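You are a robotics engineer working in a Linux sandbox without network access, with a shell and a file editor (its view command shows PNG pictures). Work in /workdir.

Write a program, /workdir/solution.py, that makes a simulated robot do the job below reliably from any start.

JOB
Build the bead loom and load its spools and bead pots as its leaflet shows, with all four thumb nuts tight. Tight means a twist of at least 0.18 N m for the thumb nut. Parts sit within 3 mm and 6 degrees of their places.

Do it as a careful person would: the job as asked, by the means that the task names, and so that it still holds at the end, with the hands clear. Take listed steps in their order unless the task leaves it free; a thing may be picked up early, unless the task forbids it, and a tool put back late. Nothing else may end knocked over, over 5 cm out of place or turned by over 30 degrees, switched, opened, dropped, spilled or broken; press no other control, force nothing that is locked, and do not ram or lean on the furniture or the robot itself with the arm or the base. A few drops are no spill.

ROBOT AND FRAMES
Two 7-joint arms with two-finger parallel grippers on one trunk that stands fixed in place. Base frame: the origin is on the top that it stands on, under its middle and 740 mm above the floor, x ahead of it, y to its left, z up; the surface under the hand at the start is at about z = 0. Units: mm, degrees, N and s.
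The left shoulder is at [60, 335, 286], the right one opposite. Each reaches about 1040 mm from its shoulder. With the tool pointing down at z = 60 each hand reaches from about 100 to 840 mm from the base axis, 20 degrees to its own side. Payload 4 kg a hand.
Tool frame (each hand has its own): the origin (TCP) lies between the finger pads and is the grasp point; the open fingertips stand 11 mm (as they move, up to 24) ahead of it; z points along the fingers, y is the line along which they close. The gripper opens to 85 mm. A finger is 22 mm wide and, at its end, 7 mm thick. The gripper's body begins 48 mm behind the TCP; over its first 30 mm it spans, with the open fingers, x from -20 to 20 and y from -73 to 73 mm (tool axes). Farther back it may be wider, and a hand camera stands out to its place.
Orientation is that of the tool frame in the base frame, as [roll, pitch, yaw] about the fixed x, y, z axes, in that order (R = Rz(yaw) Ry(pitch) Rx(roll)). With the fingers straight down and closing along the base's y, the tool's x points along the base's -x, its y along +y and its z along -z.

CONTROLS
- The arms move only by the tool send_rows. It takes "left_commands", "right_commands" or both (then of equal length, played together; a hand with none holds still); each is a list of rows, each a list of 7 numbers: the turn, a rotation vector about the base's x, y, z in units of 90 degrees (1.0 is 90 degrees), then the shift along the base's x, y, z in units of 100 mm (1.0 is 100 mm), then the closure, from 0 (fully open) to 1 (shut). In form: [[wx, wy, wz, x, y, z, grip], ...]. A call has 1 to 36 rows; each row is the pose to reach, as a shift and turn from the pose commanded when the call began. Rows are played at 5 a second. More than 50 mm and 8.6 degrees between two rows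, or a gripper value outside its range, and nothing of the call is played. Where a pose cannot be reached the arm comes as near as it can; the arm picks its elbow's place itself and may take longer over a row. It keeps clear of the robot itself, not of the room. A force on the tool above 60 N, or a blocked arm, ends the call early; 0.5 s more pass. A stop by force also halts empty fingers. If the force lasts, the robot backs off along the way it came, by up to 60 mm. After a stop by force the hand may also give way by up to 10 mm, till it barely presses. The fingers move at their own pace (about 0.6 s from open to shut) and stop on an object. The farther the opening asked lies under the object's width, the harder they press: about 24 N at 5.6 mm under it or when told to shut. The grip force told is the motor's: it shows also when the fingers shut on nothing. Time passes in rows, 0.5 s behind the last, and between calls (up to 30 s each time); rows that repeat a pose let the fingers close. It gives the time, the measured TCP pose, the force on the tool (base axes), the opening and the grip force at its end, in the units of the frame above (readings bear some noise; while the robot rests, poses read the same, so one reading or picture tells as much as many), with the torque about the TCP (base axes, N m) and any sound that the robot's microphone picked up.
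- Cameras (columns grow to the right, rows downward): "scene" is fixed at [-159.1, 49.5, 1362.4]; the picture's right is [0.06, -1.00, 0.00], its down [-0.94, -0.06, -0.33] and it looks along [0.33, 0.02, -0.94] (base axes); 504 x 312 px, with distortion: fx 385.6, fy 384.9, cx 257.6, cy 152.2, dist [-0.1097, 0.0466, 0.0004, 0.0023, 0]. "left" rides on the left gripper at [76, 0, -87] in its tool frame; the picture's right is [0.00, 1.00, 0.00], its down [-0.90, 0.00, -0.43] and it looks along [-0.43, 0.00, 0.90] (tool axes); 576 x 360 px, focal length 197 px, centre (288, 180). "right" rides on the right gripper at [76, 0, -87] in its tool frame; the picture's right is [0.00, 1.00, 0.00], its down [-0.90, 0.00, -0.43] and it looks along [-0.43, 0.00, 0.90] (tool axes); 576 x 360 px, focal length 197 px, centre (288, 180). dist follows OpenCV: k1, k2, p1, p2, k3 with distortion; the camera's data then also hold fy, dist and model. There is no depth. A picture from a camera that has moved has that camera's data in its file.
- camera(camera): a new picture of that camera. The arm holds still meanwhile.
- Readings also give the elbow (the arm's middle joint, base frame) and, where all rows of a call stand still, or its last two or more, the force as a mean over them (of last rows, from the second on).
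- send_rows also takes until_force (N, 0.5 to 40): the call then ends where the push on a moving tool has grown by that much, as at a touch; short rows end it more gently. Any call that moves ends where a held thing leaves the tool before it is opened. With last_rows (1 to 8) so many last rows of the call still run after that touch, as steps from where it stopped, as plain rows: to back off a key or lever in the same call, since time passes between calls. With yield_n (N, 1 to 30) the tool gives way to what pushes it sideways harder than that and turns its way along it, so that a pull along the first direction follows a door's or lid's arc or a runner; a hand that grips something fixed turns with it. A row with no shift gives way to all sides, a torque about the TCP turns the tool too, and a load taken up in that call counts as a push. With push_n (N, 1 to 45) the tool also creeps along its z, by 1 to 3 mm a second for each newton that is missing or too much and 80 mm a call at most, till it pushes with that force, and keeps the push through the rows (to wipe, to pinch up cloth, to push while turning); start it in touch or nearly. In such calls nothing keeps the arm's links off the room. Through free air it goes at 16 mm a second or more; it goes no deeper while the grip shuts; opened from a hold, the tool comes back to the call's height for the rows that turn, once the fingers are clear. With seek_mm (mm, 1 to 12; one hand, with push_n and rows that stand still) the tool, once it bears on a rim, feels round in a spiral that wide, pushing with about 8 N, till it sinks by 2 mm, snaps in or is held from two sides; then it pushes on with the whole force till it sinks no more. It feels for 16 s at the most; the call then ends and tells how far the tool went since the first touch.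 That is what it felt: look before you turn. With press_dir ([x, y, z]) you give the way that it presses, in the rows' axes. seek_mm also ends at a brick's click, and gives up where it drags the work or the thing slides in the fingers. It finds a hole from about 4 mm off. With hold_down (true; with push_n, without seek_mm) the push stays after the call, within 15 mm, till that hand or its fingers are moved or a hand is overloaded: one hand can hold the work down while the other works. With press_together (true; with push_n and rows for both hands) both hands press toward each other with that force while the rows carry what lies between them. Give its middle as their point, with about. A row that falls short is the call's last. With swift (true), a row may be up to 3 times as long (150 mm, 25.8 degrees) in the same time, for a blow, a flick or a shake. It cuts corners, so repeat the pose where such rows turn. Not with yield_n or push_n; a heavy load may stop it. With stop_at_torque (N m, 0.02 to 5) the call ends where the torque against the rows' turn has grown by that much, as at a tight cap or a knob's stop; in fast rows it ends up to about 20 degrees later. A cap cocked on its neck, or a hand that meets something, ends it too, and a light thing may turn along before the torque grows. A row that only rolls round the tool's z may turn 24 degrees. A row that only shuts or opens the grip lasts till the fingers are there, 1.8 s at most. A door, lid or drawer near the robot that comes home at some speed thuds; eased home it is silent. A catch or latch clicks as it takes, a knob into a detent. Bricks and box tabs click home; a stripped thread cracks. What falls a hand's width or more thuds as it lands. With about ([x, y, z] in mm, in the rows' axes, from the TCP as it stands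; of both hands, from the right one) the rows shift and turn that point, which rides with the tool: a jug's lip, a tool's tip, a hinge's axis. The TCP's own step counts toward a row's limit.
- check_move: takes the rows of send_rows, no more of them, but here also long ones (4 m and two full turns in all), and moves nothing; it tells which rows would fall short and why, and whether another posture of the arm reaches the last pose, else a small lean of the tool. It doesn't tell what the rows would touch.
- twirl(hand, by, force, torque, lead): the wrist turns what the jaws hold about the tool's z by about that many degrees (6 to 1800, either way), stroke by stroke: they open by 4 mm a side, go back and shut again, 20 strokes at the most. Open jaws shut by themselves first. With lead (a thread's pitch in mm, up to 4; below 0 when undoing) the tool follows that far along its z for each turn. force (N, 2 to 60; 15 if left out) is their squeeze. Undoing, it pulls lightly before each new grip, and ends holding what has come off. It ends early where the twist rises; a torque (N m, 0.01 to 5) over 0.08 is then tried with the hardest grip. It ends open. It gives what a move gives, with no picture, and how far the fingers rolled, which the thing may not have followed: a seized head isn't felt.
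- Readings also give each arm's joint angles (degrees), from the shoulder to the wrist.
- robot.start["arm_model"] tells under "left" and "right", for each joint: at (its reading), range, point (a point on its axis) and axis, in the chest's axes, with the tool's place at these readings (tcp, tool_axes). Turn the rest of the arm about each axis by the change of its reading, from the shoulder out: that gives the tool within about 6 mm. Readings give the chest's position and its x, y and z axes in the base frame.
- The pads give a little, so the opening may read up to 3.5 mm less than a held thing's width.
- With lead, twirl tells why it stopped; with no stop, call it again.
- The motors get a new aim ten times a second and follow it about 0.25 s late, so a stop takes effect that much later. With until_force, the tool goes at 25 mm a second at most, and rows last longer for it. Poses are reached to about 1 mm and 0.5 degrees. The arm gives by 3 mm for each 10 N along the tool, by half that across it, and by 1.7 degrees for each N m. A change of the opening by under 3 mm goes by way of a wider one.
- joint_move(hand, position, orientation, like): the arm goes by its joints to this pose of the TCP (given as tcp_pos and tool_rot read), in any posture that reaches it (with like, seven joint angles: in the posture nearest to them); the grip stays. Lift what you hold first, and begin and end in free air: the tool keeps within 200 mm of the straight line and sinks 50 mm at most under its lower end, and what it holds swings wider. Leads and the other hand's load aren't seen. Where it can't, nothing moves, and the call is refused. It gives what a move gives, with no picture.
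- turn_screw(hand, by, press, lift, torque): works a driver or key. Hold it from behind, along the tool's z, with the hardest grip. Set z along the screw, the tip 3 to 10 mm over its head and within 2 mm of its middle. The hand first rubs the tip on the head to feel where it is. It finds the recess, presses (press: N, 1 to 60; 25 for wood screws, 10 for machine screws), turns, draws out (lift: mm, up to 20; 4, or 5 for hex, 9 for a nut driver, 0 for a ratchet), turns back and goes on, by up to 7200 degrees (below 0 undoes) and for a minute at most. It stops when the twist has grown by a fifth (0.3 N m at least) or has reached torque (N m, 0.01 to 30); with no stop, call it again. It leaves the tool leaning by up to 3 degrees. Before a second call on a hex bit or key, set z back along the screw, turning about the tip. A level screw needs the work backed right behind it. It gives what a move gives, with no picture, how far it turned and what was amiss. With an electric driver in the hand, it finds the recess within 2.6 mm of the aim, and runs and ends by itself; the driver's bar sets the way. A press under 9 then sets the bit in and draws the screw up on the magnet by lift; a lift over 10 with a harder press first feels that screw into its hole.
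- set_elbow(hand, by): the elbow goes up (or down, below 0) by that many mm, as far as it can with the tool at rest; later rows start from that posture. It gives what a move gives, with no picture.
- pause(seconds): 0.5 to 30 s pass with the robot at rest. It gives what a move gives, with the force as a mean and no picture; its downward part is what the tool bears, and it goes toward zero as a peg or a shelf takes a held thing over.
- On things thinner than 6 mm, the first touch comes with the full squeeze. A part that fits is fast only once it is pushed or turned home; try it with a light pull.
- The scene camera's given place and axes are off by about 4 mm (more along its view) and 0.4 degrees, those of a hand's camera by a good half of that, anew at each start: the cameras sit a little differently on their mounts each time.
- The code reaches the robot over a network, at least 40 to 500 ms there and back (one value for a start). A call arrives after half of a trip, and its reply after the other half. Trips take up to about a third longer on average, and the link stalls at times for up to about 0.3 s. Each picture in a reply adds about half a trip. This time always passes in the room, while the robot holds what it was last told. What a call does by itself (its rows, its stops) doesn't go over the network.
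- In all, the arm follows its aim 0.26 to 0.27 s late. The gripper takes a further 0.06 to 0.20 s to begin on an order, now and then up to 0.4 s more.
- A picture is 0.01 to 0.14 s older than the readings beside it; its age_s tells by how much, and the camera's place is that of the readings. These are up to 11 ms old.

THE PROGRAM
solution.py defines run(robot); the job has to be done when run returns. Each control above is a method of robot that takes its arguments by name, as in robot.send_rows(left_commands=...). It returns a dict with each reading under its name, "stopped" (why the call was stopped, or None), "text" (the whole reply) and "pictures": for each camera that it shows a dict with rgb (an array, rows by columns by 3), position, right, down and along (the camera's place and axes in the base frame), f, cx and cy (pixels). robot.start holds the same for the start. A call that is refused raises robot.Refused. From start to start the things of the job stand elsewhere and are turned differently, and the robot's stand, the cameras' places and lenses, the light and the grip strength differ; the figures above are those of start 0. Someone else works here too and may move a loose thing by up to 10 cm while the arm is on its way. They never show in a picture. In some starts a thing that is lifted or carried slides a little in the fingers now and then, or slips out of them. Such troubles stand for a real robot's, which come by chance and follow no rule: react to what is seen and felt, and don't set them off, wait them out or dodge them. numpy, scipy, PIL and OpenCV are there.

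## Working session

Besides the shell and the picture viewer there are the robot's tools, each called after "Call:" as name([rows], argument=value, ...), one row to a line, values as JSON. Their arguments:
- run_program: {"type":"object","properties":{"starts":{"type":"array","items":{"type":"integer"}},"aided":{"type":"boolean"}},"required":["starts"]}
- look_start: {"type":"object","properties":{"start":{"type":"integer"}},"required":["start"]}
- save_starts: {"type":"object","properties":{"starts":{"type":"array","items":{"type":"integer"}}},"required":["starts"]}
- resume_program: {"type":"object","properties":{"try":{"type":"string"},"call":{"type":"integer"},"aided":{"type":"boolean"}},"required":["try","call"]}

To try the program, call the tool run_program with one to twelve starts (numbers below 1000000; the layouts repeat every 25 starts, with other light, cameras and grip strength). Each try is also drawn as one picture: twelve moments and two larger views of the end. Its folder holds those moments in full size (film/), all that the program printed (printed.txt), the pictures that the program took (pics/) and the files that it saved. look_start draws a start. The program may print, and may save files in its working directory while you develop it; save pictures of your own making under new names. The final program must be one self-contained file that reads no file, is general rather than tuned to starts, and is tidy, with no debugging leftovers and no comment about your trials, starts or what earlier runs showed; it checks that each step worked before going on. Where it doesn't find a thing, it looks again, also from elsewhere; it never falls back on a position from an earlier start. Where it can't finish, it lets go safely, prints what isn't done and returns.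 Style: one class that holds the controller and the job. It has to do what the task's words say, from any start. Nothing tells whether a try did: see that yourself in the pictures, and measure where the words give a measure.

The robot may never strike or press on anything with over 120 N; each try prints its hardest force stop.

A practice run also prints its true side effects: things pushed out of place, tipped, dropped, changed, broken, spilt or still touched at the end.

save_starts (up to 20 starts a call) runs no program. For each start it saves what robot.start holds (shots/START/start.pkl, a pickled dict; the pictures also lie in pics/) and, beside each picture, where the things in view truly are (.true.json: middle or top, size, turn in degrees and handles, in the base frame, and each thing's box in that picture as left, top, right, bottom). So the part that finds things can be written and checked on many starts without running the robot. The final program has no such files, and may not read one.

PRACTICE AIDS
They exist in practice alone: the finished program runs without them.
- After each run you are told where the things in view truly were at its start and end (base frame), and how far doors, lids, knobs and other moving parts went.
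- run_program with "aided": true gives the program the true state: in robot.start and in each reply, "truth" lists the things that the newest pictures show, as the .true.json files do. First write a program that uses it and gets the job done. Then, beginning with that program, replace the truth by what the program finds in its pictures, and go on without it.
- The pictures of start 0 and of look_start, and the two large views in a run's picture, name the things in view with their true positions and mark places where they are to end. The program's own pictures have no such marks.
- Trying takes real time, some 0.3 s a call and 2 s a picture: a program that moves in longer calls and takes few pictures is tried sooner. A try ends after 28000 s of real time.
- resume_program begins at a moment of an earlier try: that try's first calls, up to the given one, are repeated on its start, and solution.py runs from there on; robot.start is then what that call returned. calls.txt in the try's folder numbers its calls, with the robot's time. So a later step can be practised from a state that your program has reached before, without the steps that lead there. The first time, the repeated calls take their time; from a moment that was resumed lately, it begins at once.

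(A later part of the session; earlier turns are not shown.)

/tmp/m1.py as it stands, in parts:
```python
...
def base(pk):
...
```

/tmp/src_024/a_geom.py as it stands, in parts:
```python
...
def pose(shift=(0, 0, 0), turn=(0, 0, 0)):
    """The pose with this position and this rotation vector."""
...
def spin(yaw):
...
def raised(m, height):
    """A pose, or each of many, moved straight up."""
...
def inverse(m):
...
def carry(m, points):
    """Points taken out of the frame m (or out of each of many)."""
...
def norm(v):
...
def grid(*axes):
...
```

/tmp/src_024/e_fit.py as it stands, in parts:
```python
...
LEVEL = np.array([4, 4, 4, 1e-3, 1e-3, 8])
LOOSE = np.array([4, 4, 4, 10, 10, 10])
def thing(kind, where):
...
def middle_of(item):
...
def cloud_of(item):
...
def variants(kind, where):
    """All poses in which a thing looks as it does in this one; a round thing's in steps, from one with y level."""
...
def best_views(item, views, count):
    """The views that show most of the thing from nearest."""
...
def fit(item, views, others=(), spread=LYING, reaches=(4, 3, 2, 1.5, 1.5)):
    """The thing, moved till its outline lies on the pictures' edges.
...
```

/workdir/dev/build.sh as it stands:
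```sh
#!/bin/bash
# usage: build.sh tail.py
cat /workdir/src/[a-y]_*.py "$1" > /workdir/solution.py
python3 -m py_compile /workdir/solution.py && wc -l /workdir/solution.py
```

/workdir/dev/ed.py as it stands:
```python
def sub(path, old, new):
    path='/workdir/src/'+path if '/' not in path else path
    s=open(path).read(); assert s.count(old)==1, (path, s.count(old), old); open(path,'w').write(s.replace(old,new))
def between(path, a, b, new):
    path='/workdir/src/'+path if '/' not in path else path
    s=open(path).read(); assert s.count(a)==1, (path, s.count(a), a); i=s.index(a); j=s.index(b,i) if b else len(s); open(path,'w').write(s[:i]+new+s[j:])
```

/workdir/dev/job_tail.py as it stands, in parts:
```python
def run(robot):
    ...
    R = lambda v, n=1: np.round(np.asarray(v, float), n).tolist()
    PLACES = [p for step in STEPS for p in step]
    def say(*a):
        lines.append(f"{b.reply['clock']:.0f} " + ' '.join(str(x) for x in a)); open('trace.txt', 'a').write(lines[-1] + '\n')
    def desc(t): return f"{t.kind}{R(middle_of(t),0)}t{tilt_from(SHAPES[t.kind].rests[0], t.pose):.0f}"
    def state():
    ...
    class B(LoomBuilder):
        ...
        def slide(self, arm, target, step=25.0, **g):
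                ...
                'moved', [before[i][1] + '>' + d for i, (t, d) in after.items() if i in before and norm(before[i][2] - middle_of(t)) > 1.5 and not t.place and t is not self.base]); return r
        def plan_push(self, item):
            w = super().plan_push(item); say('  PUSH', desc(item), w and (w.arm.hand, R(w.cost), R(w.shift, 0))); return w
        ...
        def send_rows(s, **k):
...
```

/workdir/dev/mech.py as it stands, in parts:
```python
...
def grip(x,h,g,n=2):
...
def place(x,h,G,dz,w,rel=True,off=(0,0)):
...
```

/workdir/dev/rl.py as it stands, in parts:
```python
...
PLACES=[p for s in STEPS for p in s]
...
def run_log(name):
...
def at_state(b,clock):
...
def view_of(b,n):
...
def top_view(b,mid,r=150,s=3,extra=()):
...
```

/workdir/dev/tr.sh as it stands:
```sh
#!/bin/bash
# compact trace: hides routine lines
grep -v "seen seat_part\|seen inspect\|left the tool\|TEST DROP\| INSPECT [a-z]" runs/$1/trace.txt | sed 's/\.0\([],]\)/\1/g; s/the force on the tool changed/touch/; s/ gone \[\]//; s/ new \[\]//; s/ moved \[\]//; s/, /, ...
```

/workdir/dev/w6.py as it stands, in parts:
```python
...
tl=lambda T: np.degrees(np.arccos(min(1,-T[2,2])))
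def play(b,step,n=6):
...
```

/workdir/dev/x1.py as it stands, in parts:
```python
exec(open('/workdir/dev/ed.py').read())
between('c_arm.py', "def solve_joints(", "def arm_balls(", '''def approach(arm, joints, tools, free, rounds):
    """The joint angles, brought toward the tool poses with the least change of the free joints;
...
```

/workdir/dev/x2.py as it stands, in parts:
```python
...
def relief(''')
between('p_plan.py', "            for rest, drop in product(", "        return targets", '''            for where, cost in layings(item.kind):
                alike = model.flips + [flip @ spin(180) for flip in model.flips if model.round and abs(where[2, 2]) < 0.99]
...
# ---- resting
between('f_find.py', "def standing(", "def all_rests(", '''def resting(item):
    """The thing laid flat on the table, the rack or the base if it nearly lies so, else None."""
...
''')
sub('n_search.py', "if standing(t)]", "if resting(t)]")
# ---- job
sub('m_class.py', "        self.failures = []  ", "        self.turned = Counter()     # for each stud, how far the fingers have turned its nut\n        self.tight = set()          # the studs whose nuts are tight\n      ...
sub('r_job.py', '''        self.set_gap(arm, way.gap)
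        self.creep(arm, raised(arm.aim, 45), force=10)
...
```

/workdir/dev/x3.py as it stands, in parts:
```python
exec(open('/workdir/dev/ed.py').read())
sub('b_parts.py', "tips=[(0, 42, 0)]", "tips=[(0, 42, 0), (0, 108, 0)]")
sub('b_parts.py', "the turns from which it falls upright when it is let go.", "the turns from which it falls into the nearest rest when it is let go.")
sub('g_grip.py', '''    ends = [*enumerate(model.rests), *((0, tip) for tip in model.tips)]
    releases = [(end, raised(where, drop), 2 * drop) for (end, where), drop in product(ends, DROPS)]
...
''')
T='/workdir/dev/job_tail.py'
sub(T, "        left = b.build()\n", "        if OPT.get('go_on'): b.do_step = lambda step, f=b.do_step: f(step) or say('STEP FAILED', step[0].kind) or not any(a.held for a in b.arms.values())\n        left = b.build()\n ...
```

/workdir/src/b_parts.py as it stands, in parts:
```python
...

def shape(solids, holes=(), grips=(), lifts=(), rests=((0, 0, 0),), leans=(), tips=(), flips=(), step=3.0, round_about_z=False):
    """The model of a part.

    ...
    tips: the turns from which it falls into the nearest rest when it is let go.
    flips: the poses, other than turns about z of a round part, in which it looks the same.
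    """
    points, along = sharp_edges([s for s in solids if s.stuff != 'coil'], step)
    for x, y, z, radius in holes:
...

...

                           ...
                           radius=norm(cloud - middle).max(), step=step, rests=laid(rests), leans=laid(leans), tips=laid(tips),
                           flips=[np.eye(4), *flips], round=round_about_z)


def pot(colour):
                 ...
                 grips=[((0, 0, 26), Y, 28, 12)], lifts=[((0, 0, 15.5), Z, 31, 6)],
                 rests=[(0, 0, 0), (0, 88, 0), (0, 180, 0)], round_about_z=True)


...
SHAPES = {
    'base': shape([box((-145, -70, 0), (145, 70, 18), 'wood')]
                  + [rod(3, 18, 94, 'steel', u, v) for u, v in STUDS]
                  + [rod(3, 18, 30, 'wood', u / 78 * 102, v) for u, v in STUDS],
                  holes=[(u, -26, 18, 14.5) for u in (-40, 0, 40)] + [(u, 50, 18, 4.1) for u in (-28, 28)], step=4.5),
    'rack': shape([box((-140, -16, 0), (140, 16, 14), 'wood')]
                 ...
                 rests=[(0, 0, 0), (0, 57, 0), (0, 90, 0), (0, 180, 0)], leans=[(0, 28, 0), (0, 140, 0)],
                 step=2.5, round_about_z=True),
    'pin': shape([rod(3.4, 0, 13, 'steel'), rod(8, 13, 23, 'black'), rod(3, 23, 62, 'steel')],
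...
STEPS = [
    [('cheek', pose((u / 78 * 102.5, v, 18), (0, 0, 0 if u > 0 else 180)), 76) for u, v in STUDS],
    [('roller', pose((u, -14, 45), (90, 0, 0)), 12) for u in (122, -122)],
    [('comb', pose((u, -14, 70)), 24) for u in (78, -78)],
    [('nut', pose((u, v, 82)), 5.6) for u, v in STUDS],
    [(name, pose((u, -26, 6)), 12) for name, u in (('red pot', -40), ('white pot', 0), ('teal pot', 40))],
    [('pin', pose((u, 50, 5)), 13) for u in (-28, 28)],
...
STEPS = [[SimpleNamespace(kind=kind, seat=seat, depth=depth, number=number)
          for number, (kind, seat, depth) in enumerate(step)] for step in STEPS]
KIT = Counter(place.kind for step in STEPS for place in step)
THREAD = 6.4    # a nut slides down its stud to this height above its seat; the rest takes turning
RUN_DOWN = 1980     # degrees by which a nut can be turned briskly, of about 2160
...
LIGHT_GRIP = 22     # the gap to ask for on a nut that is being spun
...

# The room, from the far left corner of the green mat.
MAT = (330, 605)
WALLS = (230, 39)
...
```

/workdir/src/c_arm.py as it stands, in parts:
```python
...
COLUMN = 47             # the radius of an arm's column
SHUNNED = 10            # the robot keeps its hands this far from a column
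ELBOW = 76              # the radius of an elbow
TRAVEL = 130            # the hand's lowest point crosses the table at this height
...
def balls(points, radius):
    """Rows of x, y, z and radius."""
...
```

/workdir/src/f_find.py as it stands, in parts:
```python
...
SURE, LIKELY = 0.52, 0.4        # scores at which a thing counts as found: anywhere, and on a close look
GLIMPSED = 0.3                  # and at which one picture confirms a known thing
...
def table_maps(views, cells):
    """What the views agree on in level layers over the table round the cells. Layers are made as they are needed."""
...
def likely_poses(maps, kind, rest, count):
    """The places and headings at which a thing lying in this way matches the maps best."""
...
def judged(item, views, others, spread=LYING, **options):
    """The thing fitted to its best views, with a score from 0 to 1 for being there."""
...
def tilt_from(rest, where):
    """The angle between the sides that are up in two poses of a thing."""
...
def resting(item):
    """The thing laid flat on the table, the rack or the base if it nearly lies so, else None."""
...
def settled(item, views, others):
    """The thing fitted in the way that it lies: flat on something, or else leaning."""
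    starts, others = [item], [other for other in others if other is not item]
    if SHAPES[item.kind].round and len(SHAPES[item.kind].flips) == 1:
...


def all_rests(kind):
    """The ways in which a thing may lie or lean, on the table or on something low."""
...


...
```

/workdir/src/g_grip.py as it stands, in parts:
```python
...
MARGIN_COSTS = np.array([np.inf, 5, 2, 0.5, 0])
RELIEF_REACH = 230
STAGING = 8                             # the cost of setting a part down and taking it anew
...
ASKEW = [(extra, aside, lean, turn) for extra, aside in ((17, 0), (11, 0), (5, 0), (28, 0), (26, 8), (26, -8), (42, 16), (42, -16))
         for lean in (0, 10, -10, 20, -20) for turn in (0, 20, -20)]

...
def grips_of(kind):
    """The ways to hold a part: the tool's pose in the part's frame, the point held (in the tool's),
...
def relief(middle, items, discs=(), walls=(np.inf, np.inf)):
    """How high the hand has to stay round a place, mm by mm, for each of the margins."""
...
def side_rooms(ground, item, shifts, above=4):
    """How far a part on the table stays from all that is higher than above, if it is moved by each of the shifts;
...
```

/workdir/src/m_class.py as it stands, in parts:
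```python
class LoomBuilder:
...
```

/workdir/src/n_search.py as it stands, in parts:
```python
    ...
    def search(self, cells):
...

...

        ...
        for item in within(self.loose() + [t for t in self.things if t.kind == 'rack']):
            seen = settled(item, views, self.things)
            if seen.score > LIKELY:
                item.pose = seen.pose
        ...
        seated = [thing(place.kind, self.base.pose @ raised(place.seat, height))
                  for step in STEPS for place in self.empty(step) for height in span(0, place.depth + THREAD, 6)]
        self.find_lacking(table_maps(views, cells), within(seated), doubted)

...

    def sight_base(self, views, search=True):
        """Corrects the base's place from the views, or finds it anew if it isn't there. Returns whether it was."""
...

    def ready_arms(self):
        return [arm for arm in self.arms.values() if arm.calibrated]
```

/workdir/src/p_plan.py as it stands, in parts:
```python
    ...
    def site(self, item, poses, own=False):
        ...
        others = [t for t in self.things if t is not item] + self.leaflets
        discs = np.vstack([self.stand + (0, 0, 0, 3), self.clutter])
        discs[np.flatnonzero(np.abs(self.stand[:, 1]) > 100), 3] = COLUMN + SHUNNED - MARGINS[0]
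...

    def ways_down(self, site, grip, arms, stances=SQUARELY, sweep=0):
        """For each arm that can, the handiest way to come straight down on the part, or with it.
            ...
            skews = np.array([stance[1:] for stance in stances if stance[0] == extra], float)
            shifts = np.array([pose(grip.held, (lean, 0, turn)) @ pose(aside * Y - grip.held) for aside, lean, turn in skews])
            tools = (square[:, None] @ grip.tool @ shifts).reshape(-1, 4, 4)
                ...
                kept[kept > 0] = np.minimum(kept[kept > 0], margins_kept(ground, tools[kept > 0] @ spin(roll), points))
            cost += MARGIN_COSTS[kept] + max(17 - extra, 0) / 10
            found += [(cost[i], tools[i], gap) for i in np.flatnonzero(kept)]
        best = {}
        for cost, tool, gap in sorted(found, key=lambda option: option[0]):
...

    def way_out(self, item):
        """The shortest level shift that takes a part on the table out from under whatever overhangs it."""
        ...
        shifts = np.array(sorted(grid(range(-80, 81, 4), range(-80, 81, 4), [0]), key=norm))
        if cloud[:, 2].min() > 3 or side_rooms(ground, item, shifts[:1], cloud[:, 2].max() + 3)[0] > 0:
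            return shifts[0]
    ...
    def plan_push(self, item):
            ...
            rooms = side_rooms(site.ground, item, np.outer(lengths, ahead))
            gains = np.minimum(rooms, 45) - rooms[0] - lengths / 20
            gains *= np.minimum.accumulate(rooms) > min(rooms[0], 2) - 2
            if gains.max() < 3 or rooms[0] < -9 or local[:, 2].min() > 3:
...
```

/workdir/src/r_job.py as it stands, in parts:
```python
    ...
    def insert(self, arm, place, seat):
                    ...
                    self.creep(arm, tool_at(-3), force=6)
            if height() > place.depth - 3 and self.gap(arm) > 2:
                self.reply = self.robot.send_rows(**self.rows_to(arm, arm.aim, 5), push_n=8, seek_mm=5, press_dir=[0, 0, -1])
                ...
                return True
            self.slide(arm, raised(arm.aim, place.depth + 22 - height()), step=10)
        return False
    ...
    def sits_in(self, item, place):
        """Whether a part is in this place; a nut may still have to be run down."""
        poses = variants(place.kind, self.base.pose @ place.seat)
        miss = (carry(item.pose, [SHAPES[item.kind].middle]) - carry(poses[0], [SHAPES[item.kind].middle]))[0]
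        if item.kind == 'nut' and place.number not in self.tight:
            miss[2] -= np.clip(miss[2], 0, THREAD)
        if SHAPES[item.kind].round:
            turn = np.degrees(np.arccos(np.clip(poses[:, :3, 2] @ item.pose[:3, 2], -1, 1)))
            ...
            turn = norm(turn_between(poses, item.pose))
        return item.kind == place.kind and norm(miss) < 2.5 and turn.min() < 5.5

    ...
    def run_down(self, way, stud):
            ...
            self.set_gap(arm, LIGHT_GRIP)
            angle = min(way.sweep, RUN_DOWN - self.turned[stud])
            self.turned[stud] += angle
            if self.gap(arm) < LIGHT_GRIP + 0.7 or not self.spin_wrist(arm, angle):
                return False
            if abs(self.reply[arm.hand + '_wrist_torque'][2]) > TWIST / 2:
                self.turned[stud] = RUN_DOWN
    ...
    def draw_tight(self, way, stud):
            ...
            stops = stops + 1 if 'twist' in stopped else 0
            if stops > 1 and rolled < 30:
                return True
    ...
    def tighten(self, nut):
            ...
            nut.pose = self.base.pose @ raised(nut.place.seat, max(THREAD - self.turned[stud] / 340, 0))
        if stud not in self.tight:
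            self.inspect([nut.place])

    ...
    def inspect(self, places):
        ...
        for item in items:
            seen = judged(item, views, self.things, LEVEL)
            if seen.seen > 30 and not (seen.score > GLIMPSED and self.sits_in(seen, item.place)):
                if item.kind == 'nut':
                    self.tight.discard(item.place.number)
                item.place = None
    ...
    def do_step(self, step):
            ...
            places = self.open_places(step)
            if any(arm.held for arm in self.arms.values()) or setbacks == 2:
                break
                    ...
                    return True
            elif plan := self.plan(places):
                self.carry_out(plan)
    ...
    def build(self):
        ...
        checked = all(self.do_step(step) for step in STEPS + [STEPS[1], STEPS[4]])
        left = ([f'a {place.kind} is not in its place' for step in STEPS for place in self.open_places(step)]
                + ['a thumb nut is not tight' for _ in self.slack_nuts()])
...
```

```bash
cd /workdir && cp -r src /tmp/src_027 && cat > /tmp/e.py <<'E'
exec(open('/workdir/dev/ed.py').read())
# columns: a graded cost instead of a hard zone
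between('p_plan.py','''        discs = np.vstack([self.stand + (0, 0, 0, 3), self.clutter])''','''    def ways_down(''','''        columns = np.abs(self.stand[:, 1]) > 100
        discs = np.vstack([self.stand + np.outer(~columns, (0, 0, 0, 3)), self.clutter])
        return SimpleNamespace(kind=item.kind, poses=poses, obstacles=self.obstacles(item), known={},
                               ground=relief(middle, others, discs, self.corner + WALLS),
                               columns=relief(middle, [], balls(self.stand[columns, :3], COLUMN + 3)),
                               own=relief(middle, [item]) if own else None)

''')
sub('p_plan.py','''            cost += MARGIN_COSTS[kept] + max(17 - extra, 0) / 10
            found += [(cost[i], tools[i], gap) for i in np.flatnonzero(kept)]''','''            cost += MARGIN_COSTS[kept] + max(17 - extra, 0) / 10
            cost[kept > 0] += COLUMN_COSTS[margins_kept(site.columns, tools[kept > 0], checks[0][1])]
            found += [(cost[i], tools[i], gap) for i in np.flatnonzero(np.isfinite(cost))]''')
sub('g_grip.py','''RELIEF_REACH = 230''','''COLUMN_COSTS = np.array([np.inf, 14, 11, 7, 0])     # the robot may refuse to bring a hand near an arm's column
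RELIEF_REACH = 230''')
sub('c_arm.py','''SHUNNED = 10            # the robot keeps its hands this far from a column\n''','')
sub('p_plan.py','''pose(grip.held, (lean, 0, turn)) @ pose(aside * Y - grip.held)''','''pose(grip.held + aside * Y, (lean, 0, turn)) @ pose(-grip.held)''')
sub('g_grip.py','''for lean in (0, 10, -10, 20, -20) for turn in (0, 20, -20)]''','''for lean in (0, 10, -10, 20, -20) for turn in (0, 20, -20) if abs(lean * aside) < 100]''')
sub('p_plan.py','''cloud[:, 2].max() + 3)[0] > 0:''','''cloud[:, 2].max() + 3)[0] > -2.5:''')
# which way up
sub('b_parts.py','''flips=(), step=3.0, round_about_z=False):''','''flips=(),
          upended=0.0, step=3.0, round_about_z=False):''')
sub('b_parts.py','''in which it looks the same.
''','''in which it looks the same.
    upended: what to add to its score when it is fitted upside down, for a fair comparison with the upright fit.
''')
sub('b_parts.py','''flips=[np.eye(4), *flips], round=round_about_z)''','''flips=[np.eye(4), *flips], upended=upended, round=round_about_z)''')
sub('b_parts.py','''(0, 88, 0), (0, 180, 0)], round_about_z=True)''','''(0, 88, 0), (0, 180, 0)], upended=-0.04, round_about_z=True)''')
sub('b_parts.py','''                 step=2.5, round_about_z=True),''','''                 upended=0.11, step=2.5, round_about_z=True),''')
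sub('b_parts.py','''pose((u, -26, 6)), 12)''','''pose((u, -26, 5.5)), 12.5)''')
between('f_find.py','''    starts, others = [item], [other''','''def all_rests''','''    model, others = SHAPES[item.kind], [other for other in others if other is not item]
    starts, flats = [item], [resting(item) or item]
    if model.round and len(model.flips) == 1:
        widest = max(model.solids, key=lambda s: s.half[0] ** 2 * min(s.half[2], 10))
        starts.append(thing(item.kind, item.pose @ pose(2 * widest.centre, (0, 180, 0))))
        flats.append(resting(thing(item.kind, item.pose @ pose(2 * model.middle, (0, 180, 0)))))
    found = [judged(start, views, others, LOOSE) for start in starts]
    for leaning in found:
        flats.append(resting(leaning))
        leaning.score -= (0.12 if flats[-1] else 0.04) + max(-1.5 - cloud_of(leaning)[:, 2].min(), 0) / 20
    found += [judged(flat, views, others) for flat in flats if flat]
    return max(found, key=lambda t: t.score + model.upended * (t.pose[2, 2] < -0.95))


''')
sub('n_search.py','''            seen = settled(item, views, self.things)
            if seen.score > LIKELY:''','''            seen = judged(item, views, self.things, LEVEL)
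            if seen.score < LIKELY or item.kind == 'nut' or not any(self.sits_in(seen, place) for place in PLACES):
                seen = settled(item, views, self.things)
            if seen.score > LIKELY:''')
sub('n_search.py','''                  for step in STEPS for place in self.empty(step) for height''','''                  for place in self.empty(PLACES) for height''')
sub('b_parts.py','''KIT = Counter(place.kind for step in STEPS for place in step)''','''PLACES = [place for step in STEPS for place in step]
KIT = Counter(place.kind for place in PLACES)''')
between('r_job.py','''        """Whether a part is in this place; a nut''','''        if SHAPES[item.kind].round:''','''        """Whether a part is in this place; a nut may still have to be run down. No part can lie under its seat."""
        poses = variants(place.kind, self.base.pose @ place.seat)
        miss = (carry(item.pose, [SHAPES[item.kind].middle]) - carry(poses[0], [SHAPES[item.kind].middle]))[0]
        miss[2] -= np.clip(miss[2], -3, THREAD * (item.kind == 'nut' and place.number not in self.tight))
''')
sub('r_job.py','''        poses = variants(place.kind, self.base.pose @ place.seat)
        miss = (carry''','''        if item.kind != place.kind:
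            return False
        poses = variants(place.kind, self.base.pose @ place.seat)
        miss = (carry''')
sub('r_job.py','''return item.kind == place.kind and norm(miss) < 2.5''','''return norm(miss) < 2.5''')
# the base
between('n_search.py','''    def sight_base(self''','''    def ready_arms''','''    def fit_base(self, where, views):
        """The base, with what is on it, fitted to the views from this pose."""
        others = [thing(t.kind, where @ inverse(self.base.pose) @ t.pose) if t.place else t for t in self.things if t is not self.base]
        return judged(thing('base', where), views, others, reaches=(6, 4, 2, 1.5, 1.5))

    def refit_base(self, where, views):
        """The base fitted from this pose, or from one near by if it fits clearly better there."""
        seen = self.fit_base(where, views)
        if seen.score < 0.65 and seen.seen > 150:
            few = best_views(seen, views, 1)
            fits = [self.fit_base(pose(shift) @ where, few) for shift in grid(range(-20, 21, 10), range(-20, 21, 10), [0])]
            shifted = self.fit_base(max(fits, key=lambda t: t.score * np.sqrt(t.seen)).pose, views)
            if shifted.score > seen.score + 0.06 and shifted.seen > 150:
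                return shifted
        return seen

    def sight_base(self, views, search=True):
        """Corrects the base's place from the views, or finds it anew if it isn't there. Returns whether it was."""
        seen = self.refit_base(self.base.pose, views)
        if seen.score > LIKELY and (search or seen.seen > 150):
            self.move_base(seen.pose)
            return True
        if search:
            cells = self.cells_round(middle_of(self.base), 250)
            views = self.look_over(cells, 2, self.ready_arms())
            places = [where for _, where in likely_poses(table_maps(views, cells), 'base', SHAPES['base'].rests[0], 3)]
            places = [where @ spin(180 * (where[:3, 0] @ self.base.pose[:3, 0] < 0)) for where in places]
            best = max((self.refit_base(where, views) for where in [self.base.pose] + places), key=lambda t: t.score)
            if best.score > GLIMPSED:
                self.move_base(best.pose)
        return False

''')
# inserting
between('r_job.py','''            if height() > place.depth - 3 and self.gap(arm) > 2:''','''            self.slide(arm, raised(arm.aim, place.depth + 22 - height()), step=10)''','''            if place.depth - 3 < height() < place.depth - 1:
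                self.creep(arm, raised(arm.aim, -2 - height()), force=10)
            if height() > place.depth - 3 and self.gap(arm) > 2:
                self.reply = self.robot.send_rows(**self.rows_to(arm, arm.aim, 5), push_n=8, seek_mm=4, press_dir=[0, 0, -1])
                arm.aim = self.tool(arm)
            if 2.5 < height() < place.depth - 3 and self.gap(arm) > 2:
                self.creep(arm, raised(arm.aim, -2 - height()), force=10)
            if height() < min(place.depth - 3, 20) and self.gap(arm) > 2 and norm((self.tool(arm) - tool_at(0))[:2, 3]) < 6.5:
                return True
''')
# nuts
sub('r_job.py','''            angle = min(way.sweep, RUN_DOWN - self.turned[stud])
            self.turned[stud] += angle
            if self.gap(arm) < LIGHT_GRIP + 0.7 or not self.spin_wrist(arm, angle):
                return False
''','''            if self.gap(arm) < LIGHT_GRIP + 0.7:
                return False
            angle = min(way.sweep, RUN_DOWN - self.turned[stud])
            self.turned[stud] += angle
            if not self.spin_wrist(arm, angle):
                return False
''')
sub('r_job.py','''        if stud not in self.tight:
            self.inspect([nut.place])''','''        if way and not self.turned[stud]:
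            nut.place = None
            self.search(self.cells_round(middle_of(nut), 70))
        elif stud not in self.tight:
            self.inspect([nut.place])''')
sub('r_job.py','''or setbacks == 2:''','''or setbacks == 2 or self.reply['clock'] > TIME_LIMIT:''')
sub('b_parts.py','''
# The room, from''','''TIME_LIMIT = 5400   # s, about twice what the job takes

# The room, from''')
sub('r_job.py','''for step in STEPS for place in self.open_places(step)]''','''for place in self.open_places(PLACES)]''')
E
python /tmp/e.py; grep -n "SHUNNED" src/*.py
cat > /tmp/t1.py <<'E'
exec(open('/workdir/dev/w6.py').read())
def base_test(name,groups):
    b=run_log(name); at_state(b,0)
    for ns in groups:
        vs=[view_of(b,n) for n in ns]; b.things=vs[-1].things; b.base=b.things[0]
        for t in b.things: t.place=t.seated or None
        tr=[t for v in vs for t in v.truth if t['name']=='loom base'][:1]
        t0=time.time(); s=b.refit_base(b.base.pose,vs); e=lambda x:(middle_of(x)-tr[0]['centre'])[:2].round(1) if tr else None
        print(name,ns[0],len(ns),'was',e(b.base),'now',e(s),round(s.score,2),s.seen,tr and tr[0]['yaw'],round(time.time()-t0,1))
base_test('027_start71',[[33],[34],[35,36,37,38],[40],[41]])
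base_test('027_start66',[[41],[147],[148],[149],[155],list(range(156,162))])
def both(b,ns,kind,at,z0=0):
    vs=[view_of(b,n) for n in ns]; others=[t for t in vs[-1].things if not(t.kind==kind and norm(middle_of(t)[:2]-at)<20)]
    s=settled(thing(kind,pose((*at,z0))@SHAPES[kind].rests[0]),vs,others)
    print(kind,ns[0],len(ns),'settled',round(s.score,2),round(tilt_from(SHAPES[kind].rests[0],s.pose)),middle_of(s).round(1))
b=run_log('027_start72')
both(b,[65,66,67],'nut',(459,104)); both(b,[70,71,72],'nut',(331,138)); both(b,list(range(212,223)),'nut',(227,428)); both(b,[78,79,80],'nut',(346,285),88);both(b,list(range(125,135)),'nut',(346,285),84)
print('upright'); both(b,[64],'nut',(428,121)); both(b,[135],'nut',(75,160))
E
cat > /tmp/t2.py <<'E'
exec(open('/workdir/dev/w6.py').read())
b=run_log('027_start67'); at_state(b,1754); print(play(b,STEPS[3]))
b=run_log('027_start72'); at_state(b,3173); print(play(b,STEPS[3],8))
b=run_log('027_start65'); s=[s for s in b.states if sum(t['place'] is not None for t in s['things'])==8][0]; at_state(b,s['clock']); print(play(b,STEPS[3],8))
E
(python /tmp/t1.py > /tmp/o1 2>&1 &  python /tmp/t2.py > /tmp/o2 2>&1; wait); tail -n 22 /tmp/o1; tail -n 9 /tmp/o2
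```

```text
027_start71 33 1 was [-3.6 13.4] now [0.6 0.9] 0.63 232 -91.0 0.6
027_start71 34 1 was [ 0.6 12.5] now [ 0.6 12.5] 0.0 0.0 -91.0 0.0
027_start71 35 4 was [ 0.6 12.5] now [ 0.8 12.9] 0.22 17 -91.0 0.0
027_start71 40 1 was [ 0.6 12.5] now [0.6 0.6] 0.82 237 -91.0 0.6
027_start71 41 1 was [ 0.8 10. ] now [0.5 0.2] 0.82 241 -91.0 0.6
027_start66 41 1 was [0.6 0.4] now [-0.2  0.4] 0.75 209 -90.0 0.0
027_start66 147 1 was [-0.1  0. ] now [ 0.1 -0.1] 0.69 346 -90.0 0.0
027_start66 148 1 was [ 0.1 -0.1] now [-0.  -0.1] 0.67 300 -90.0 0.0
027_start66 149 1 was [ 9.  -1.1] now [ 0.3 -0.5] 0.68 275 -88.0 0.6
027_start66 155 1 was [15.  -3.1] now [ 0.  -0.7] 0.62 402 -89.0 0.7
027_start66 156 6 was [15.  -3.1] now [-2.4 -1.6] 0.34 1978 -89.0 0.9
nut 65 3 settled 0.62 180 [459.4 102.2   8. ]
nut 70 3 settled 0.57 180 [331.3 137.8   8. ]
nut 212 11 settled 0.56 180 [227.  428.4   8. ]
nut 78 3 settled 0.29 177 [346.3 285.  100.8]
nut 125 10 settled 0.23 177 [346.6 285.2  99. ]
upright
nut 64 1 settled 0.53 0 [428.3 120.9   8. ]
nut 135 1 settled 0.72 0 [ 74.9 159.9   8. ]
(True, ['nut 57>57 r c53=g6+25+1 t33/18 5s', 'nut 57>seat r c5=g0+2+3 t27/30 0s'])
(False, ['NONE 9s'])
(True, ['nut 0>seat l c2=g1+1+0 t0/0 1s', 'nut 0>seat r c2=g0+1+1 t15/15 1s', 'nut 0>seat r c14=g1+7+5 t45/45 6s', 'nut 0>seat l c23=g1+16+6 t45/45 7s'])
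```

```bash
cd /workdir && for s in 65 70 74; do echo == $s; bash dev/tr.sh 027_start$s 175 | grep -v "spin \|twirl\|TRUE SLIDE\|tight" | head -42; done
```

```text
== 65
130 kit True [460. 560.] 25 {} ['left','right'] cpu 36 wall 240
194   slide insert touch  miss [-0.8,0.2,13.4] F [0.6,-0.5,-1.4] gap 15.8
253 PLAN cheek[19,156,26]t0 left c8=g2+3+3 t15/15 gap33 seat[102,-54] 5s
303 PLAN cheek[73,498,26]t0 left c19=g1+9+1 t25/15 gap44 STAGE 16s
354   slide set_down touch  miss [0.1,0.6,1.7] F [-0.3,0.3,0.6] gap 15.9
375   SEARCH [409,58] 29 views 37-41
1012   base True [-0.1,-1.2] -0.22
1382 PLAN nut[116,548,8]t0 left c13=g1+6+5 t45/45 gap43 seat[-78,26] 5s
1846   INSPECT FAILED nut views 86-88
1846   NOT TIGHT 2724.0
1974 PLAN nut[66,414,8]t0 left c19=g1+13+5 t45/45 gap33 seat[-78,-54] 5s
2006   base True [1.5,0.8] -0.5
2014   slide insert touch  miss [-0.1,0.1,8.1] F [0.4,-0.4,-0.9] gap 26.1
2014   SEEK it sank and bears again,or is held from two sidese ['irst touch: [-1,-0.3,-6.3]']
2412   seen pick_up 102 0.57=0.71x0.64 n72 [0.3,1.5] 0.0
2443 PLAN white pot[223,575,15]t0 left c17=g1+6+3 t31/30 gap45 STAGE 6s
2499   SEARCH [191,57] 30 views 108-110
2516   seen pick_up 111 0.31=0.70x0.20 n72 [-0.5,0.1] 0.0
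2604 PLAN pin[61,254,31]t0 right c8=g1+3+4 t30/30 gap23 seat[28,50] 1s
2786   SEARCH [287,215] 27 views 146-151 moved ['teal pot[285,212,22]t0>teal pot[285,211,19]t1']
2793 LEFT []
== 70
124 kit True [508. 710.] 25 {} ['left','right'] cpu 48 wall 239
294   slide insert touch  miss [0.7,0.1,5.9] F [-0.5,-0.1,-0.7] gap 16.0
295   slide insert touch  miss [-0.1,-0.3,4.6] F [-0.3,-0.4,0.8] gap 16.0
1280   DROPPED nut at [207,708,165] had gap 24.1 in pick_up
1291   SEARCH [208,673] 39 views 76-79 new ['nut[264,709,8]t180 0.64']
1291   PICK FAILED
1291 PLAN nut[254,267,13]t90 right c31=g2+7+1 t16/18 gap52 STAGE 7s
1329   DROPPED nut at [460,126,166] had gap 26.2 in set_down
1366   SEARCH [347,188] 124 views 81-90 new ['nut[354,247,13]t90 0.58']
1366 PLAN nut[354,247,13]t90 left c33=g1+18+5 t45/45 gap68 STAGE 4s
1441   SEARCH [352,246] 42 views 92-102 gone ['nut[354,247,13]t90'] new ['nut[371,247,13]t90 0.57']
1441   PICK FAILED
1441 PLAN nut[371,247,13]t90 left c34=g4+2+0 t0/0 gap44 STAGE 3s
1483   slide set_down touch  miss [-1.1,0.6,1.3] F [-0.4,-0.4,0.7] gap 15.9
1494   SEARCH [357,173] 29 views 105-107
1494 PLAN nut[357,171,13]t90 right c15=g1+3+10 t30/60 gap43 seat[-78,-54] 2s
1528   REFUSED it found no way there; nothing moved [295,467,178] [80,53,0,78,118,19,51]
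1530   REFUSED it found no way there; nothing moved [295,467,178] [80,53,0,78,118,19,51]
1530   TRAVEL FAILED right [76,29,0,72,30,73,-82] [80,53,0,78,118,19,51]  way True
1532   REFUSED it found no way there; nothing moved [295,467,178] [80,53,0,78,118,19,51]
1534   REFUSED it found no way there; nothing moved [295,467,178] [80,53,0,78,118,19,51]
1534   TRAVEL FAILED right [76,30,0,45,29,95,-69] [80,53,0,78,118,19,51]  way True
1537   REFUSED it found no way there; nothing moved [295,467,178] [80,53,0,78,118,19,51]
1538   REFUSED it found no way there; nothing moved [295,467,178] [80,53,0,78,118,19,51]
1538   TRAVEL FAILED right [71,-4,-4,81,-1,68,-69] [80,53,0,78,118,19,51]  way True
1540   REFUSED it found no way there; nothing moved [295,467,178] [80,53,0,78,118,19,51]
1540   REFUSED it found no way there; nothing moved [295,467,248] [80,47,0,75,93,17,77]
1540   TRAVEL FAILED right [71,15,-1,95,0,70,-69] [80,53,0,78,118,19,51]  way True
1551   slide set_down touch  miss [-0.7,0.6,0.4] F [0,-0.3,-0.1] gap 23.8
1563   SEARCH [437,172] 28 views 110-112
1563 PLAN nut[438,169,12]t57 left c6=g0+4+3 t27/30 gap43 seat[-78,26] 0s
1928 PLAN nut[264,709,8]t180 left c47=g2+9+2 t60/30 gap43 STAGE 6s
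1980   SEARCH [357,173] 29 views 120-122 moved ['nut[359,170,15]t90>nut[359,170,13]t90']
1980 PLAN nut[359,170,13]t90 left c14=g1+5+8 t45/45 gap43 seat[-78,-54] 0s
1991   seen pick_up 123 0.68=0.73x0.87 n68 [-1.5,-0.9] 0.9
2353   base True [-1.3,-0.3] 0.14
2396   seen pick_up 135 0.02=0.06x0.16 n74 [-1.1,0.8] 0.0
2419   SEARCH [428,312] 37 views 136-142 gone ['red pot[474,315,15]t0'] new ['red pot[489,270,16]t0 0.73']
2419   PICK FAILED
2593   base True [-0.1,-1.5] 0.06
2710   SEARCH [330,365] 27 views 183-187 moved ['teal pot[332,364,21]t0>teal pot[332,364,20]t1']
2714 LEFT []
== 74
93   TRAVEL FAILED left [-2,-25,0,60,-2,60,-149] [93,2,0,135,-35,47,-68]  way False
107 kit True [510. 410.] 23 {} ['left','right'] cpu 46 wall 196
336   seen pick_up 33 0.49=0.81x0.36 n105 [0.1,-0.2] -0.1
532   slide insert touch  miss [0.5,-0.5,5.6] F [-0.8,0,-0.4] gap 20.1
533   slide insert touch  miss [0.2,-0.1,4.5] F [0.2,0.2,0.8] gap 20.1
980   seen pick_up 67 0.19=0.69x0.07 n68 [0.1,-0.4] -0.0
1010   SEARCH [210,-7] 60 views 68-75
1010   PICK FAILED
1023   seen pick_up 76 0.50=0.70x0.51 n68 [-0.5,0.3] 0.0
1490   base True [-0.9,-1.1] -0.39
1490   INSPECT FAILED nut views 81-83
1490   NOT TIGHT 2708.0
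2008   INSPECT FAILED nut views 90-92
2008   NOT TIGHT 2744.0
2453   seen pick_up 102 0.02=0.05x0.15 n72 [-0.3,-0.2] -0.0
2479   SEARCH [255,-86] 58 views 103-109 gone ['red pot[254,-85,16]t0'] new ['red pot[211,-136,15]t0 0.60']
2479   PICK FAILED
2663   REFUSED it found no way there; nothing moved [386,-90,275] [36,15,0,95,0,70,-80]
2826 LEFT []
```

```bash
cd /workdir && grep -B14 -A9 "NOT TIGHT 2708" runs/027_start74/trace.txt | grep "twirl\|TIGHT\|tight\|spin" | cut -c1-150; grep -h "  tight" runs/027_start*/trace.txt | awk '{printf "%s ", $3}'; cat dev/t17.py dev/par.sh; cat > /tmp/t2.py <<'E'
exec(open('/workdir/dev/w6.py').read())
b=run_log('027_start72'); at_state(b,0); print([(middle_of(t).round(0).tolist(),round(tilt_from(SHAPES['nut'].rests[0],t.pose))) for t in b.things if t.kind=='nut'])
at_state(b,3173); item=[t for t in b.loose() if t.kind=='nut'][0]
cv2.imwrite('/workdir/v/a.png',top_view(b,middle_of(item),r=200,s=2))
for _ in range(2):
    w=b.plan_push(item); print(w and (w.arm.hand,round(w.cost),round(tl(w.tool)),w.shift.round(0)))
    if not w: break
    item.pose=pose(w.shift*(1-10/norm(w.shift)))@item.pose
    r=play(b,STEPS[3],8); print(r)
    if r[0]: break
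E
python /tmp/t2.py
```

```text
1301   twirl 70 70.0 2  to [305.4, 25.7, 115.4] [43.0, 27.0, -11.0, 113.0, 7.0, 41.0, -63.0] from q7 -124.0
1312   twirl 70 70.0 2  to [305.6, 25.6, 115.5] [46.0, 26.0, -7.0, 113.0, 5.0, 41.0, -60.0] from q7 -120.0
1324   twirl 70 70.0 2  to [304.8, 25.4, 116.1] [48.0, 26.0, -4.0, 113.0, 3.0, 41.0, -59.0] from q7 -118.0
1335   twirl 70 21.0 2 the twist at the wrist rose to the torqu to [305.0, 25.9, 115.7] [56.0, 26.0, 6.0, 113.0, -4.0, 41.0, -90.0] from q7 -116.0
1350   twirl 70 57.0 2 the twist at the wrist rose to the torqu to [305.2, 25.6, 116.2] [55.0, 26.0, 5.0, 113.0, -4.0, 41.0, -85.0] from q7 -116.0
1368   twirl 70 58.0 2 the twist at the wrist rose to the torqu to [306.2, 25.4, 114.9] [55.0, 26.0, 6.0, 113.0, -4.0, 41.0, -84.0] from q7 -115.0
1386   twirl 70 58.0 2 the twist at the wrist rose to the torqu to [305.3, 24.9, 116.0] [55.0, 26.0, 6.0, 113.0, -4.0, 41.0, -84.0] from q7 -115.0
1404   twirl 70 57.0 2 the twist at the wrist rose to the torqu to [306.0, 25.6, 116.1] [55.0, 26.0, 6.0, 113.0, -4.0, 41.0, -84.0] from q7 -115.0
1423   twirl 70 57.0 2 the twist at the wrist rose to the torqu to [305.0, 25.8, 116.1] [56.0, 26.0, 7.0, 113.0, -4.0, 41.0, -83.0] from q7 -115.0
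1441   twirl 70 70.0 2  to [305.3, 25.1, 116.0] [58.0, 26.0, 9.0, 113.0, -6.0, 41.0, -90.0] from q7 -115.0
1459   twirl 70 70.0 2  to [304.9, 25.6, 114.7] [58.0, 26.0, 9.0, 114.0, -6.0, 41.0, -89.0] from q7 -115.0
1490   NOT TIGHT 2708.0
1499   twirl 70 22.0 2 the twist at the wrist rose to the torqu to [304.1, 24.2, 114.9] [48.0, 26.0, -4.0, 113.0, 2.0, 41.0, -133.0] from q7 -155.0
1514   twirl 70 21.0 2 the twist at the wrist rose to the torqu to [304.4, 24.5, 115.7] [49.0, 26.0, -3.0, 113.0, 2.0, 41.0, -132.0] from q7 -154.0
1531   tight 2751.0
1612   spin left 285.0 True 15.2s  [305.0, 180.9, 115.3] [31.0, 16.0, 0.0, 131.0, 0.0, 32.0, 119.0] F [0.4, -0.1, 0.2] T 0.0 gap 25.7 24.1 grip 9.7 5.
1817   spin left 270.0 True 15.3s  [305.5, 181.4, 115.0] [34.0, 16.0, 4.0, 131.0, -2.0, 32.0, 106.0] F [1.4, -0.2, -0.3] T 0.03 gap 25.6 23.9 grip 8.8
1834   twirl 70 70.0 2  to [305.0, 180.7, 115.5] [28.0, 16.0, -4.0, 131.0, 2.0, 32.0, -98.0] from q7 -163.0
1846   twirl 70 70.0 2  to [305.3, 180.9, 115.9] [33.0, 16.0, 2.0, 131.0, -1.0, 33.0, -94.0] from q7 -157.0
2282.0 2389.0 3048.0 2272.0 2282.0 3342.0 2318.0 2293.0 2262.0 2202.0 2212.0 2218.0 2216.0 2282.0 2262.0 2303.0 2612.0 2303.0 2282.0 2264.0 2242.0 2250.0 2243.0 2249.0 2292.0 2272.0 2242.0 2332.0 2751.0 2766.0 2292.0 exec(open('/workdir/dev/load.py').read())
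for s in map(int,sys.argv[1:]):
    b=ready(s); t0=time.process_time(); b.views+=b.start_views; b.corner=find_mat(b.views); b.find_leaflets(); o=[]; use=Counter()
    extra={17:('nut',(134,337,0),pose(turn=(0,0,0))),}
    for step in STEPS:
        places=list(step); n=0
        while places and n<10:
            n+=1; t1=time.process_time(); p=b.plan(places); t1=time.process_time()-t1
            if p is None:
                o.append(f"NONE {places[0].kind} {[middle_of(t).round().tolist() for t in b.loose() if t.kind==places[0].kind]} {t1:.0f}s"); break
            put=p.put; use[p.take.arm.hand[0]]+=1
            tl=lambda T: np.degrees(np.arccos(min(1,-T[2,2])))
            if p.cost>7.5 or t1>8: o.append(f"{p.item.kind}{middle_of(p.item).round().astype(int).tolist()} {p.take.arm.hand[0]} c{p.cost:.0f}=g{p.grip.cost}+{p.take.cost:.0f}+{put.cost:.0f} t{tl(p.take.tool):.0f}/{tl(put.tool):.0f}{'' if p.target.place else ' STAGE'} {t1:.0f}s")
            p.item.pose=put.tool@inverse(p.grip.tool); p.item.moves+=1
            p.take.arm.parked=False; b.other(p.take.arm).parked=True; b.reply=dict(b.reply); b.reply[p.take.arm.hand+'_joint angles']=put.joints
            if p.target.place: p.item.place=p.target.place; places=[q for q in places if q is not p.target.place]
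    print(s,f'{time.process_time()-t0:.0f}s',dict(use),' | '.join(o),flush=True)
#!/bin/bash
export OMP_NUM_THREADS=1 OPENBLAS_NUM_THREADS=1
python3 $1 $(seq 0 2 24) > /workdir/v/o1.txt 2>&1 &
python3 $1 $(seq 1 2 24) > /workdir/v/o2.txt 2>&1; wait
cat /workdir/v/o1.txt /workdir/v/o2.txt | sort -n -s
[([428.0, 121.0, 8.0], 0), ([75.0, 160.0, 8.0], 0), ([162.0, 295.0, 22.0], 0), ([227.0, 411.0, 8.0], 180)]
('right', 2, 15, array([-8., 29.,  0.]))
(False, ['NONE 11s'])
None
```

View /workdir/v/a.png

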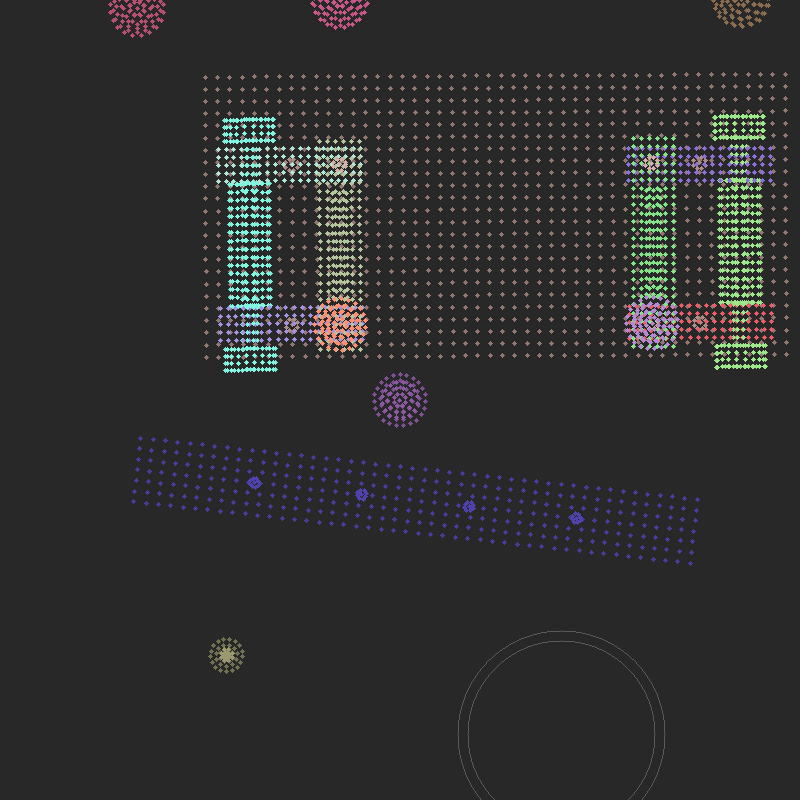

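```bash
cd /workdir && cat > /tmp/e.py <<'E'
exec(open('/workdir/dev/ed.py').read())
sub('p_plan.py','''    def way_out(self, item):''','''    def hemmed_in(self, item):
        """Whether a part will be hard to take when its turn comes, with the loom built that far."""
        last = max(k for k, place in enumerate(PLACES) if place.kind == item.kind)
        gone = {place.kind for place in PLACES[:last]} - {item.kind}
        present = self.things
        self.things = ([t for t in present if t.place or t.kind not in gone]
                       + [thing(place.kind, self.base.pose @ place.seat) for place in self.empty(PLACES[:last + 1])])
        site = self.site(item, variants(item.kind, item.pose), own=True)
        self.things = present
        return not any(self.ways_down(site, grip, self.ready_arms()) for grip in grips_of(item.kind) if grip.cost < 4)

    def plan_ahead(self):
        """A plan to move a part to an open place before the loom beside it hems it in; None if there is no need or no way."""
        near = KDTree(cloud_of(self.base)[:, :2])
        items = [t for t in self.loose() if not t.moves and near.query(middle_of(t)[:2])[0] < 80 and self.hemmed_in(t)]
        plan = self.cheapest([(item, target) for item in items for target in self.table_targets(item)])
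        return plan if plan and plan.grip.cost < 6 else None

    def way_out(self, item):''')
sub('p_plan.py','''            gains = np.minimum(rooms, 45) - rooms[0] - lengths / 20
''','''            gains = np.minimum(rooms, 45) + np.minimum(side_rooms(site.ground, item, np.outer(lengths, ahead), 45), 80) / 2
            gains -= gains[0] + lengths / 20
''')
sub('r_job.py','''            elif plan := self.plan(places):''','''            elif plan := (len(places) == len(step) and self.plan_ahead()) or self.plan(places):''')
sub('r_job.py','''            if stops > 1 and rolled < 30:''','''            if stops > (1 if rolled < 30 else 3):''')
E
python /tmp/e.py; ls runs | grep "^02[247]" | tr '\n' ' '; cat > dev/t18.py <<'E'
exec(open('/workdir/dev/w6.py').read())
names={int(n.split('start')[1])%25:n for n in sorted(x.split('/')[-1] for x in glob.glob('/workdir/runs/02[247]_start*'))}
for s in map(int,sys.argv[1:]):
    if s not in names: print(s,'no run'); continue
    b=run_log(names[s]); at_state(b,0); t0=time.process_time(); out=[]; b.turned=Counter()
    for t in b.things: t.moves=0
    plain=b.plan
    for step in STEPS:
        def plan(places):
            t=time.process_time(); p=len(places)==len(step) and b.plan_ahead()
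            if p or time.process_time()-t>4: out.append(f"AHEAD{p and middle_of(p.item).round(0)} {time.process_time()-t:.0f}s")
            return p or plain(places)
        b.plan=plan
        ok,o=play(b,step,12)
        out+=[x for x in o if 'NONE' in x or 'seat' not in x or int(x.split(' c')[-1].split('=')[0])>11]
        if not ok: out.append('FAIL '+step[0].kind+str([middle_of(t).round(0) for t in b.loose() if t.kind==step[0].kind]))
    print(s,f'{time.process_time()-t0:.0f}s',' | '.join(out),flush=True)
E
export OMP_NUM_THREADS=1 OPENBLAS_NUM_THREADS=1; (python dev/t18.py 22 > /tmp/o1 2>&1 &  python dev/t18.py 17 > /tmp/o2 2>&1; wait); cat /tmp/o1 /tmp/o2
```

```text
022_start0 022_start1 022_start14 022_start2 022_start3 022_start4 022_start6 022_start7 022_start8 022_start9 024_start10 024_start11 024_start12 024_start13 024_start15 024_start16 024_start17 024_start18 024_start19 024_start20 027_start65 027_start66 027_start67 027_start68 027_start69 027_start70 027_start71 027_start72 027_start73 027_start74 22 88s AHEAD[227. 411.   8.] 8s | nut 180>180 l c61=g2+3+1 t15/15 8s | roller 0>seat l c13=g6+6+1 t21/15 11s | nut 180>90 r c55=g2+9+2 t60/30 8s | nut 90>seat r c13=g1+7+5 t45/45 1s
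17 62s cheek 0>0 l c13=g1+3+1 t18/15 10s | nut 57>57 r c51=g1+28+1 t33/18 6s
```

```bash
cd /workdir && export OMP_NUM_THREADS=1 OPENBLAS_NUM_THREADS=1; (timeout 560 python dev/t18.py 0 2 4 6 8 10 12 14 16 18 20 24 > /tmp/o1 2>&1 &  timeout 560 python dev/t18.py 1 3 7 9 11 13 15 19 21 23 > /tmp/o2 2>&1; wait); cat /tmp/o1 /tmp/o2 | sort -n | cut -c1-330
```

```text
0 44s 
1 79s nut 0>seat l c12=g1+6+6 t45/45 3s | nut 90>57 r c27=g0+3+3 t0/33 5s
2 47s comb 0>0 l c12=g1+3+0 t10/0 6s | teal pot 0>0 l c12=g1+3+0 t10/0 2s
3 52s cheek 0>0 l c14=g3+3+0 t10/0 8s | comb 0>0 l c12=g3+1+0 t0/0 3s
4 49s comb 0>0 l c12=g1+3+0 t10/0 5s
6 58s 
7 73s pin 78>0 r c28=g2+8+10 t18/60 2s
8 38s 
9 63s 
10 45s 
11 22s 
12 47s AHEAD[265. 326.   9.] 3s | comb 0>0 r c13=g3+2+0 t0/0 3s
13 69s teal pot 0>0 l c10=g0+2+1 t15/15 2s
14 52s AHEAD[270. 234.   8.] 5s | nut 174>180 r c63=g1+7+1 t6/0 5s | nut 180>90 l c57=g2+12+3 t60/30 8s | nut 90>seat l c13=g0+4+9 t30/60 1s
15 108s cheek 0>0 l c19=g1+10+1 t25/15 21s | cheek 0>0 l c16=g0+0+0 t0/0 16s | nut 0>seat r c14=g1+7+5 t45/45 8s | nut 0>seat l c23=g1+16+6 t45/45 9s | white pot 0>0 l c17=g1+6+2 t31/30 6s
16 65s roller 0>seat l c20=g3+11+6 t21/15 17s
18 56s 
19 40s 
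```

```bash
cd /workdir && python - <<'E'
exec(open('/workdir/dev/ed.py').read())
sub('/workdir/dev/job_tail.py','''        def plan_push(self, item):''','''        def plan_ahead(self):
            p = super().plan_ahead()
            if p: pickle.dump(state(), open('states.pkl', 'ab')); say('PLAN AHEAD', desc(p.item), p.take.arm.hand, R(p.cost), p.grip.cost)
            return p
        def plan_push(self, item):''')
sub('/workdir/dev/job_tail.py','''    PLACES = [p for step in STEPS for p in step]\n''','')
E
echo '{"skip_nuts":1,"go_on":1,"drop":["cheek","roller","comb","nut","pot","pin","spool"],"set":{"TIME_LIMIT":2900}}' > dev/opt.json; bash dev/build.sh dev/job_tail.py; python -c "import ast;ast.parse(open('solution.py').read())"
```

```text
2227 /workdir/solution.py
```

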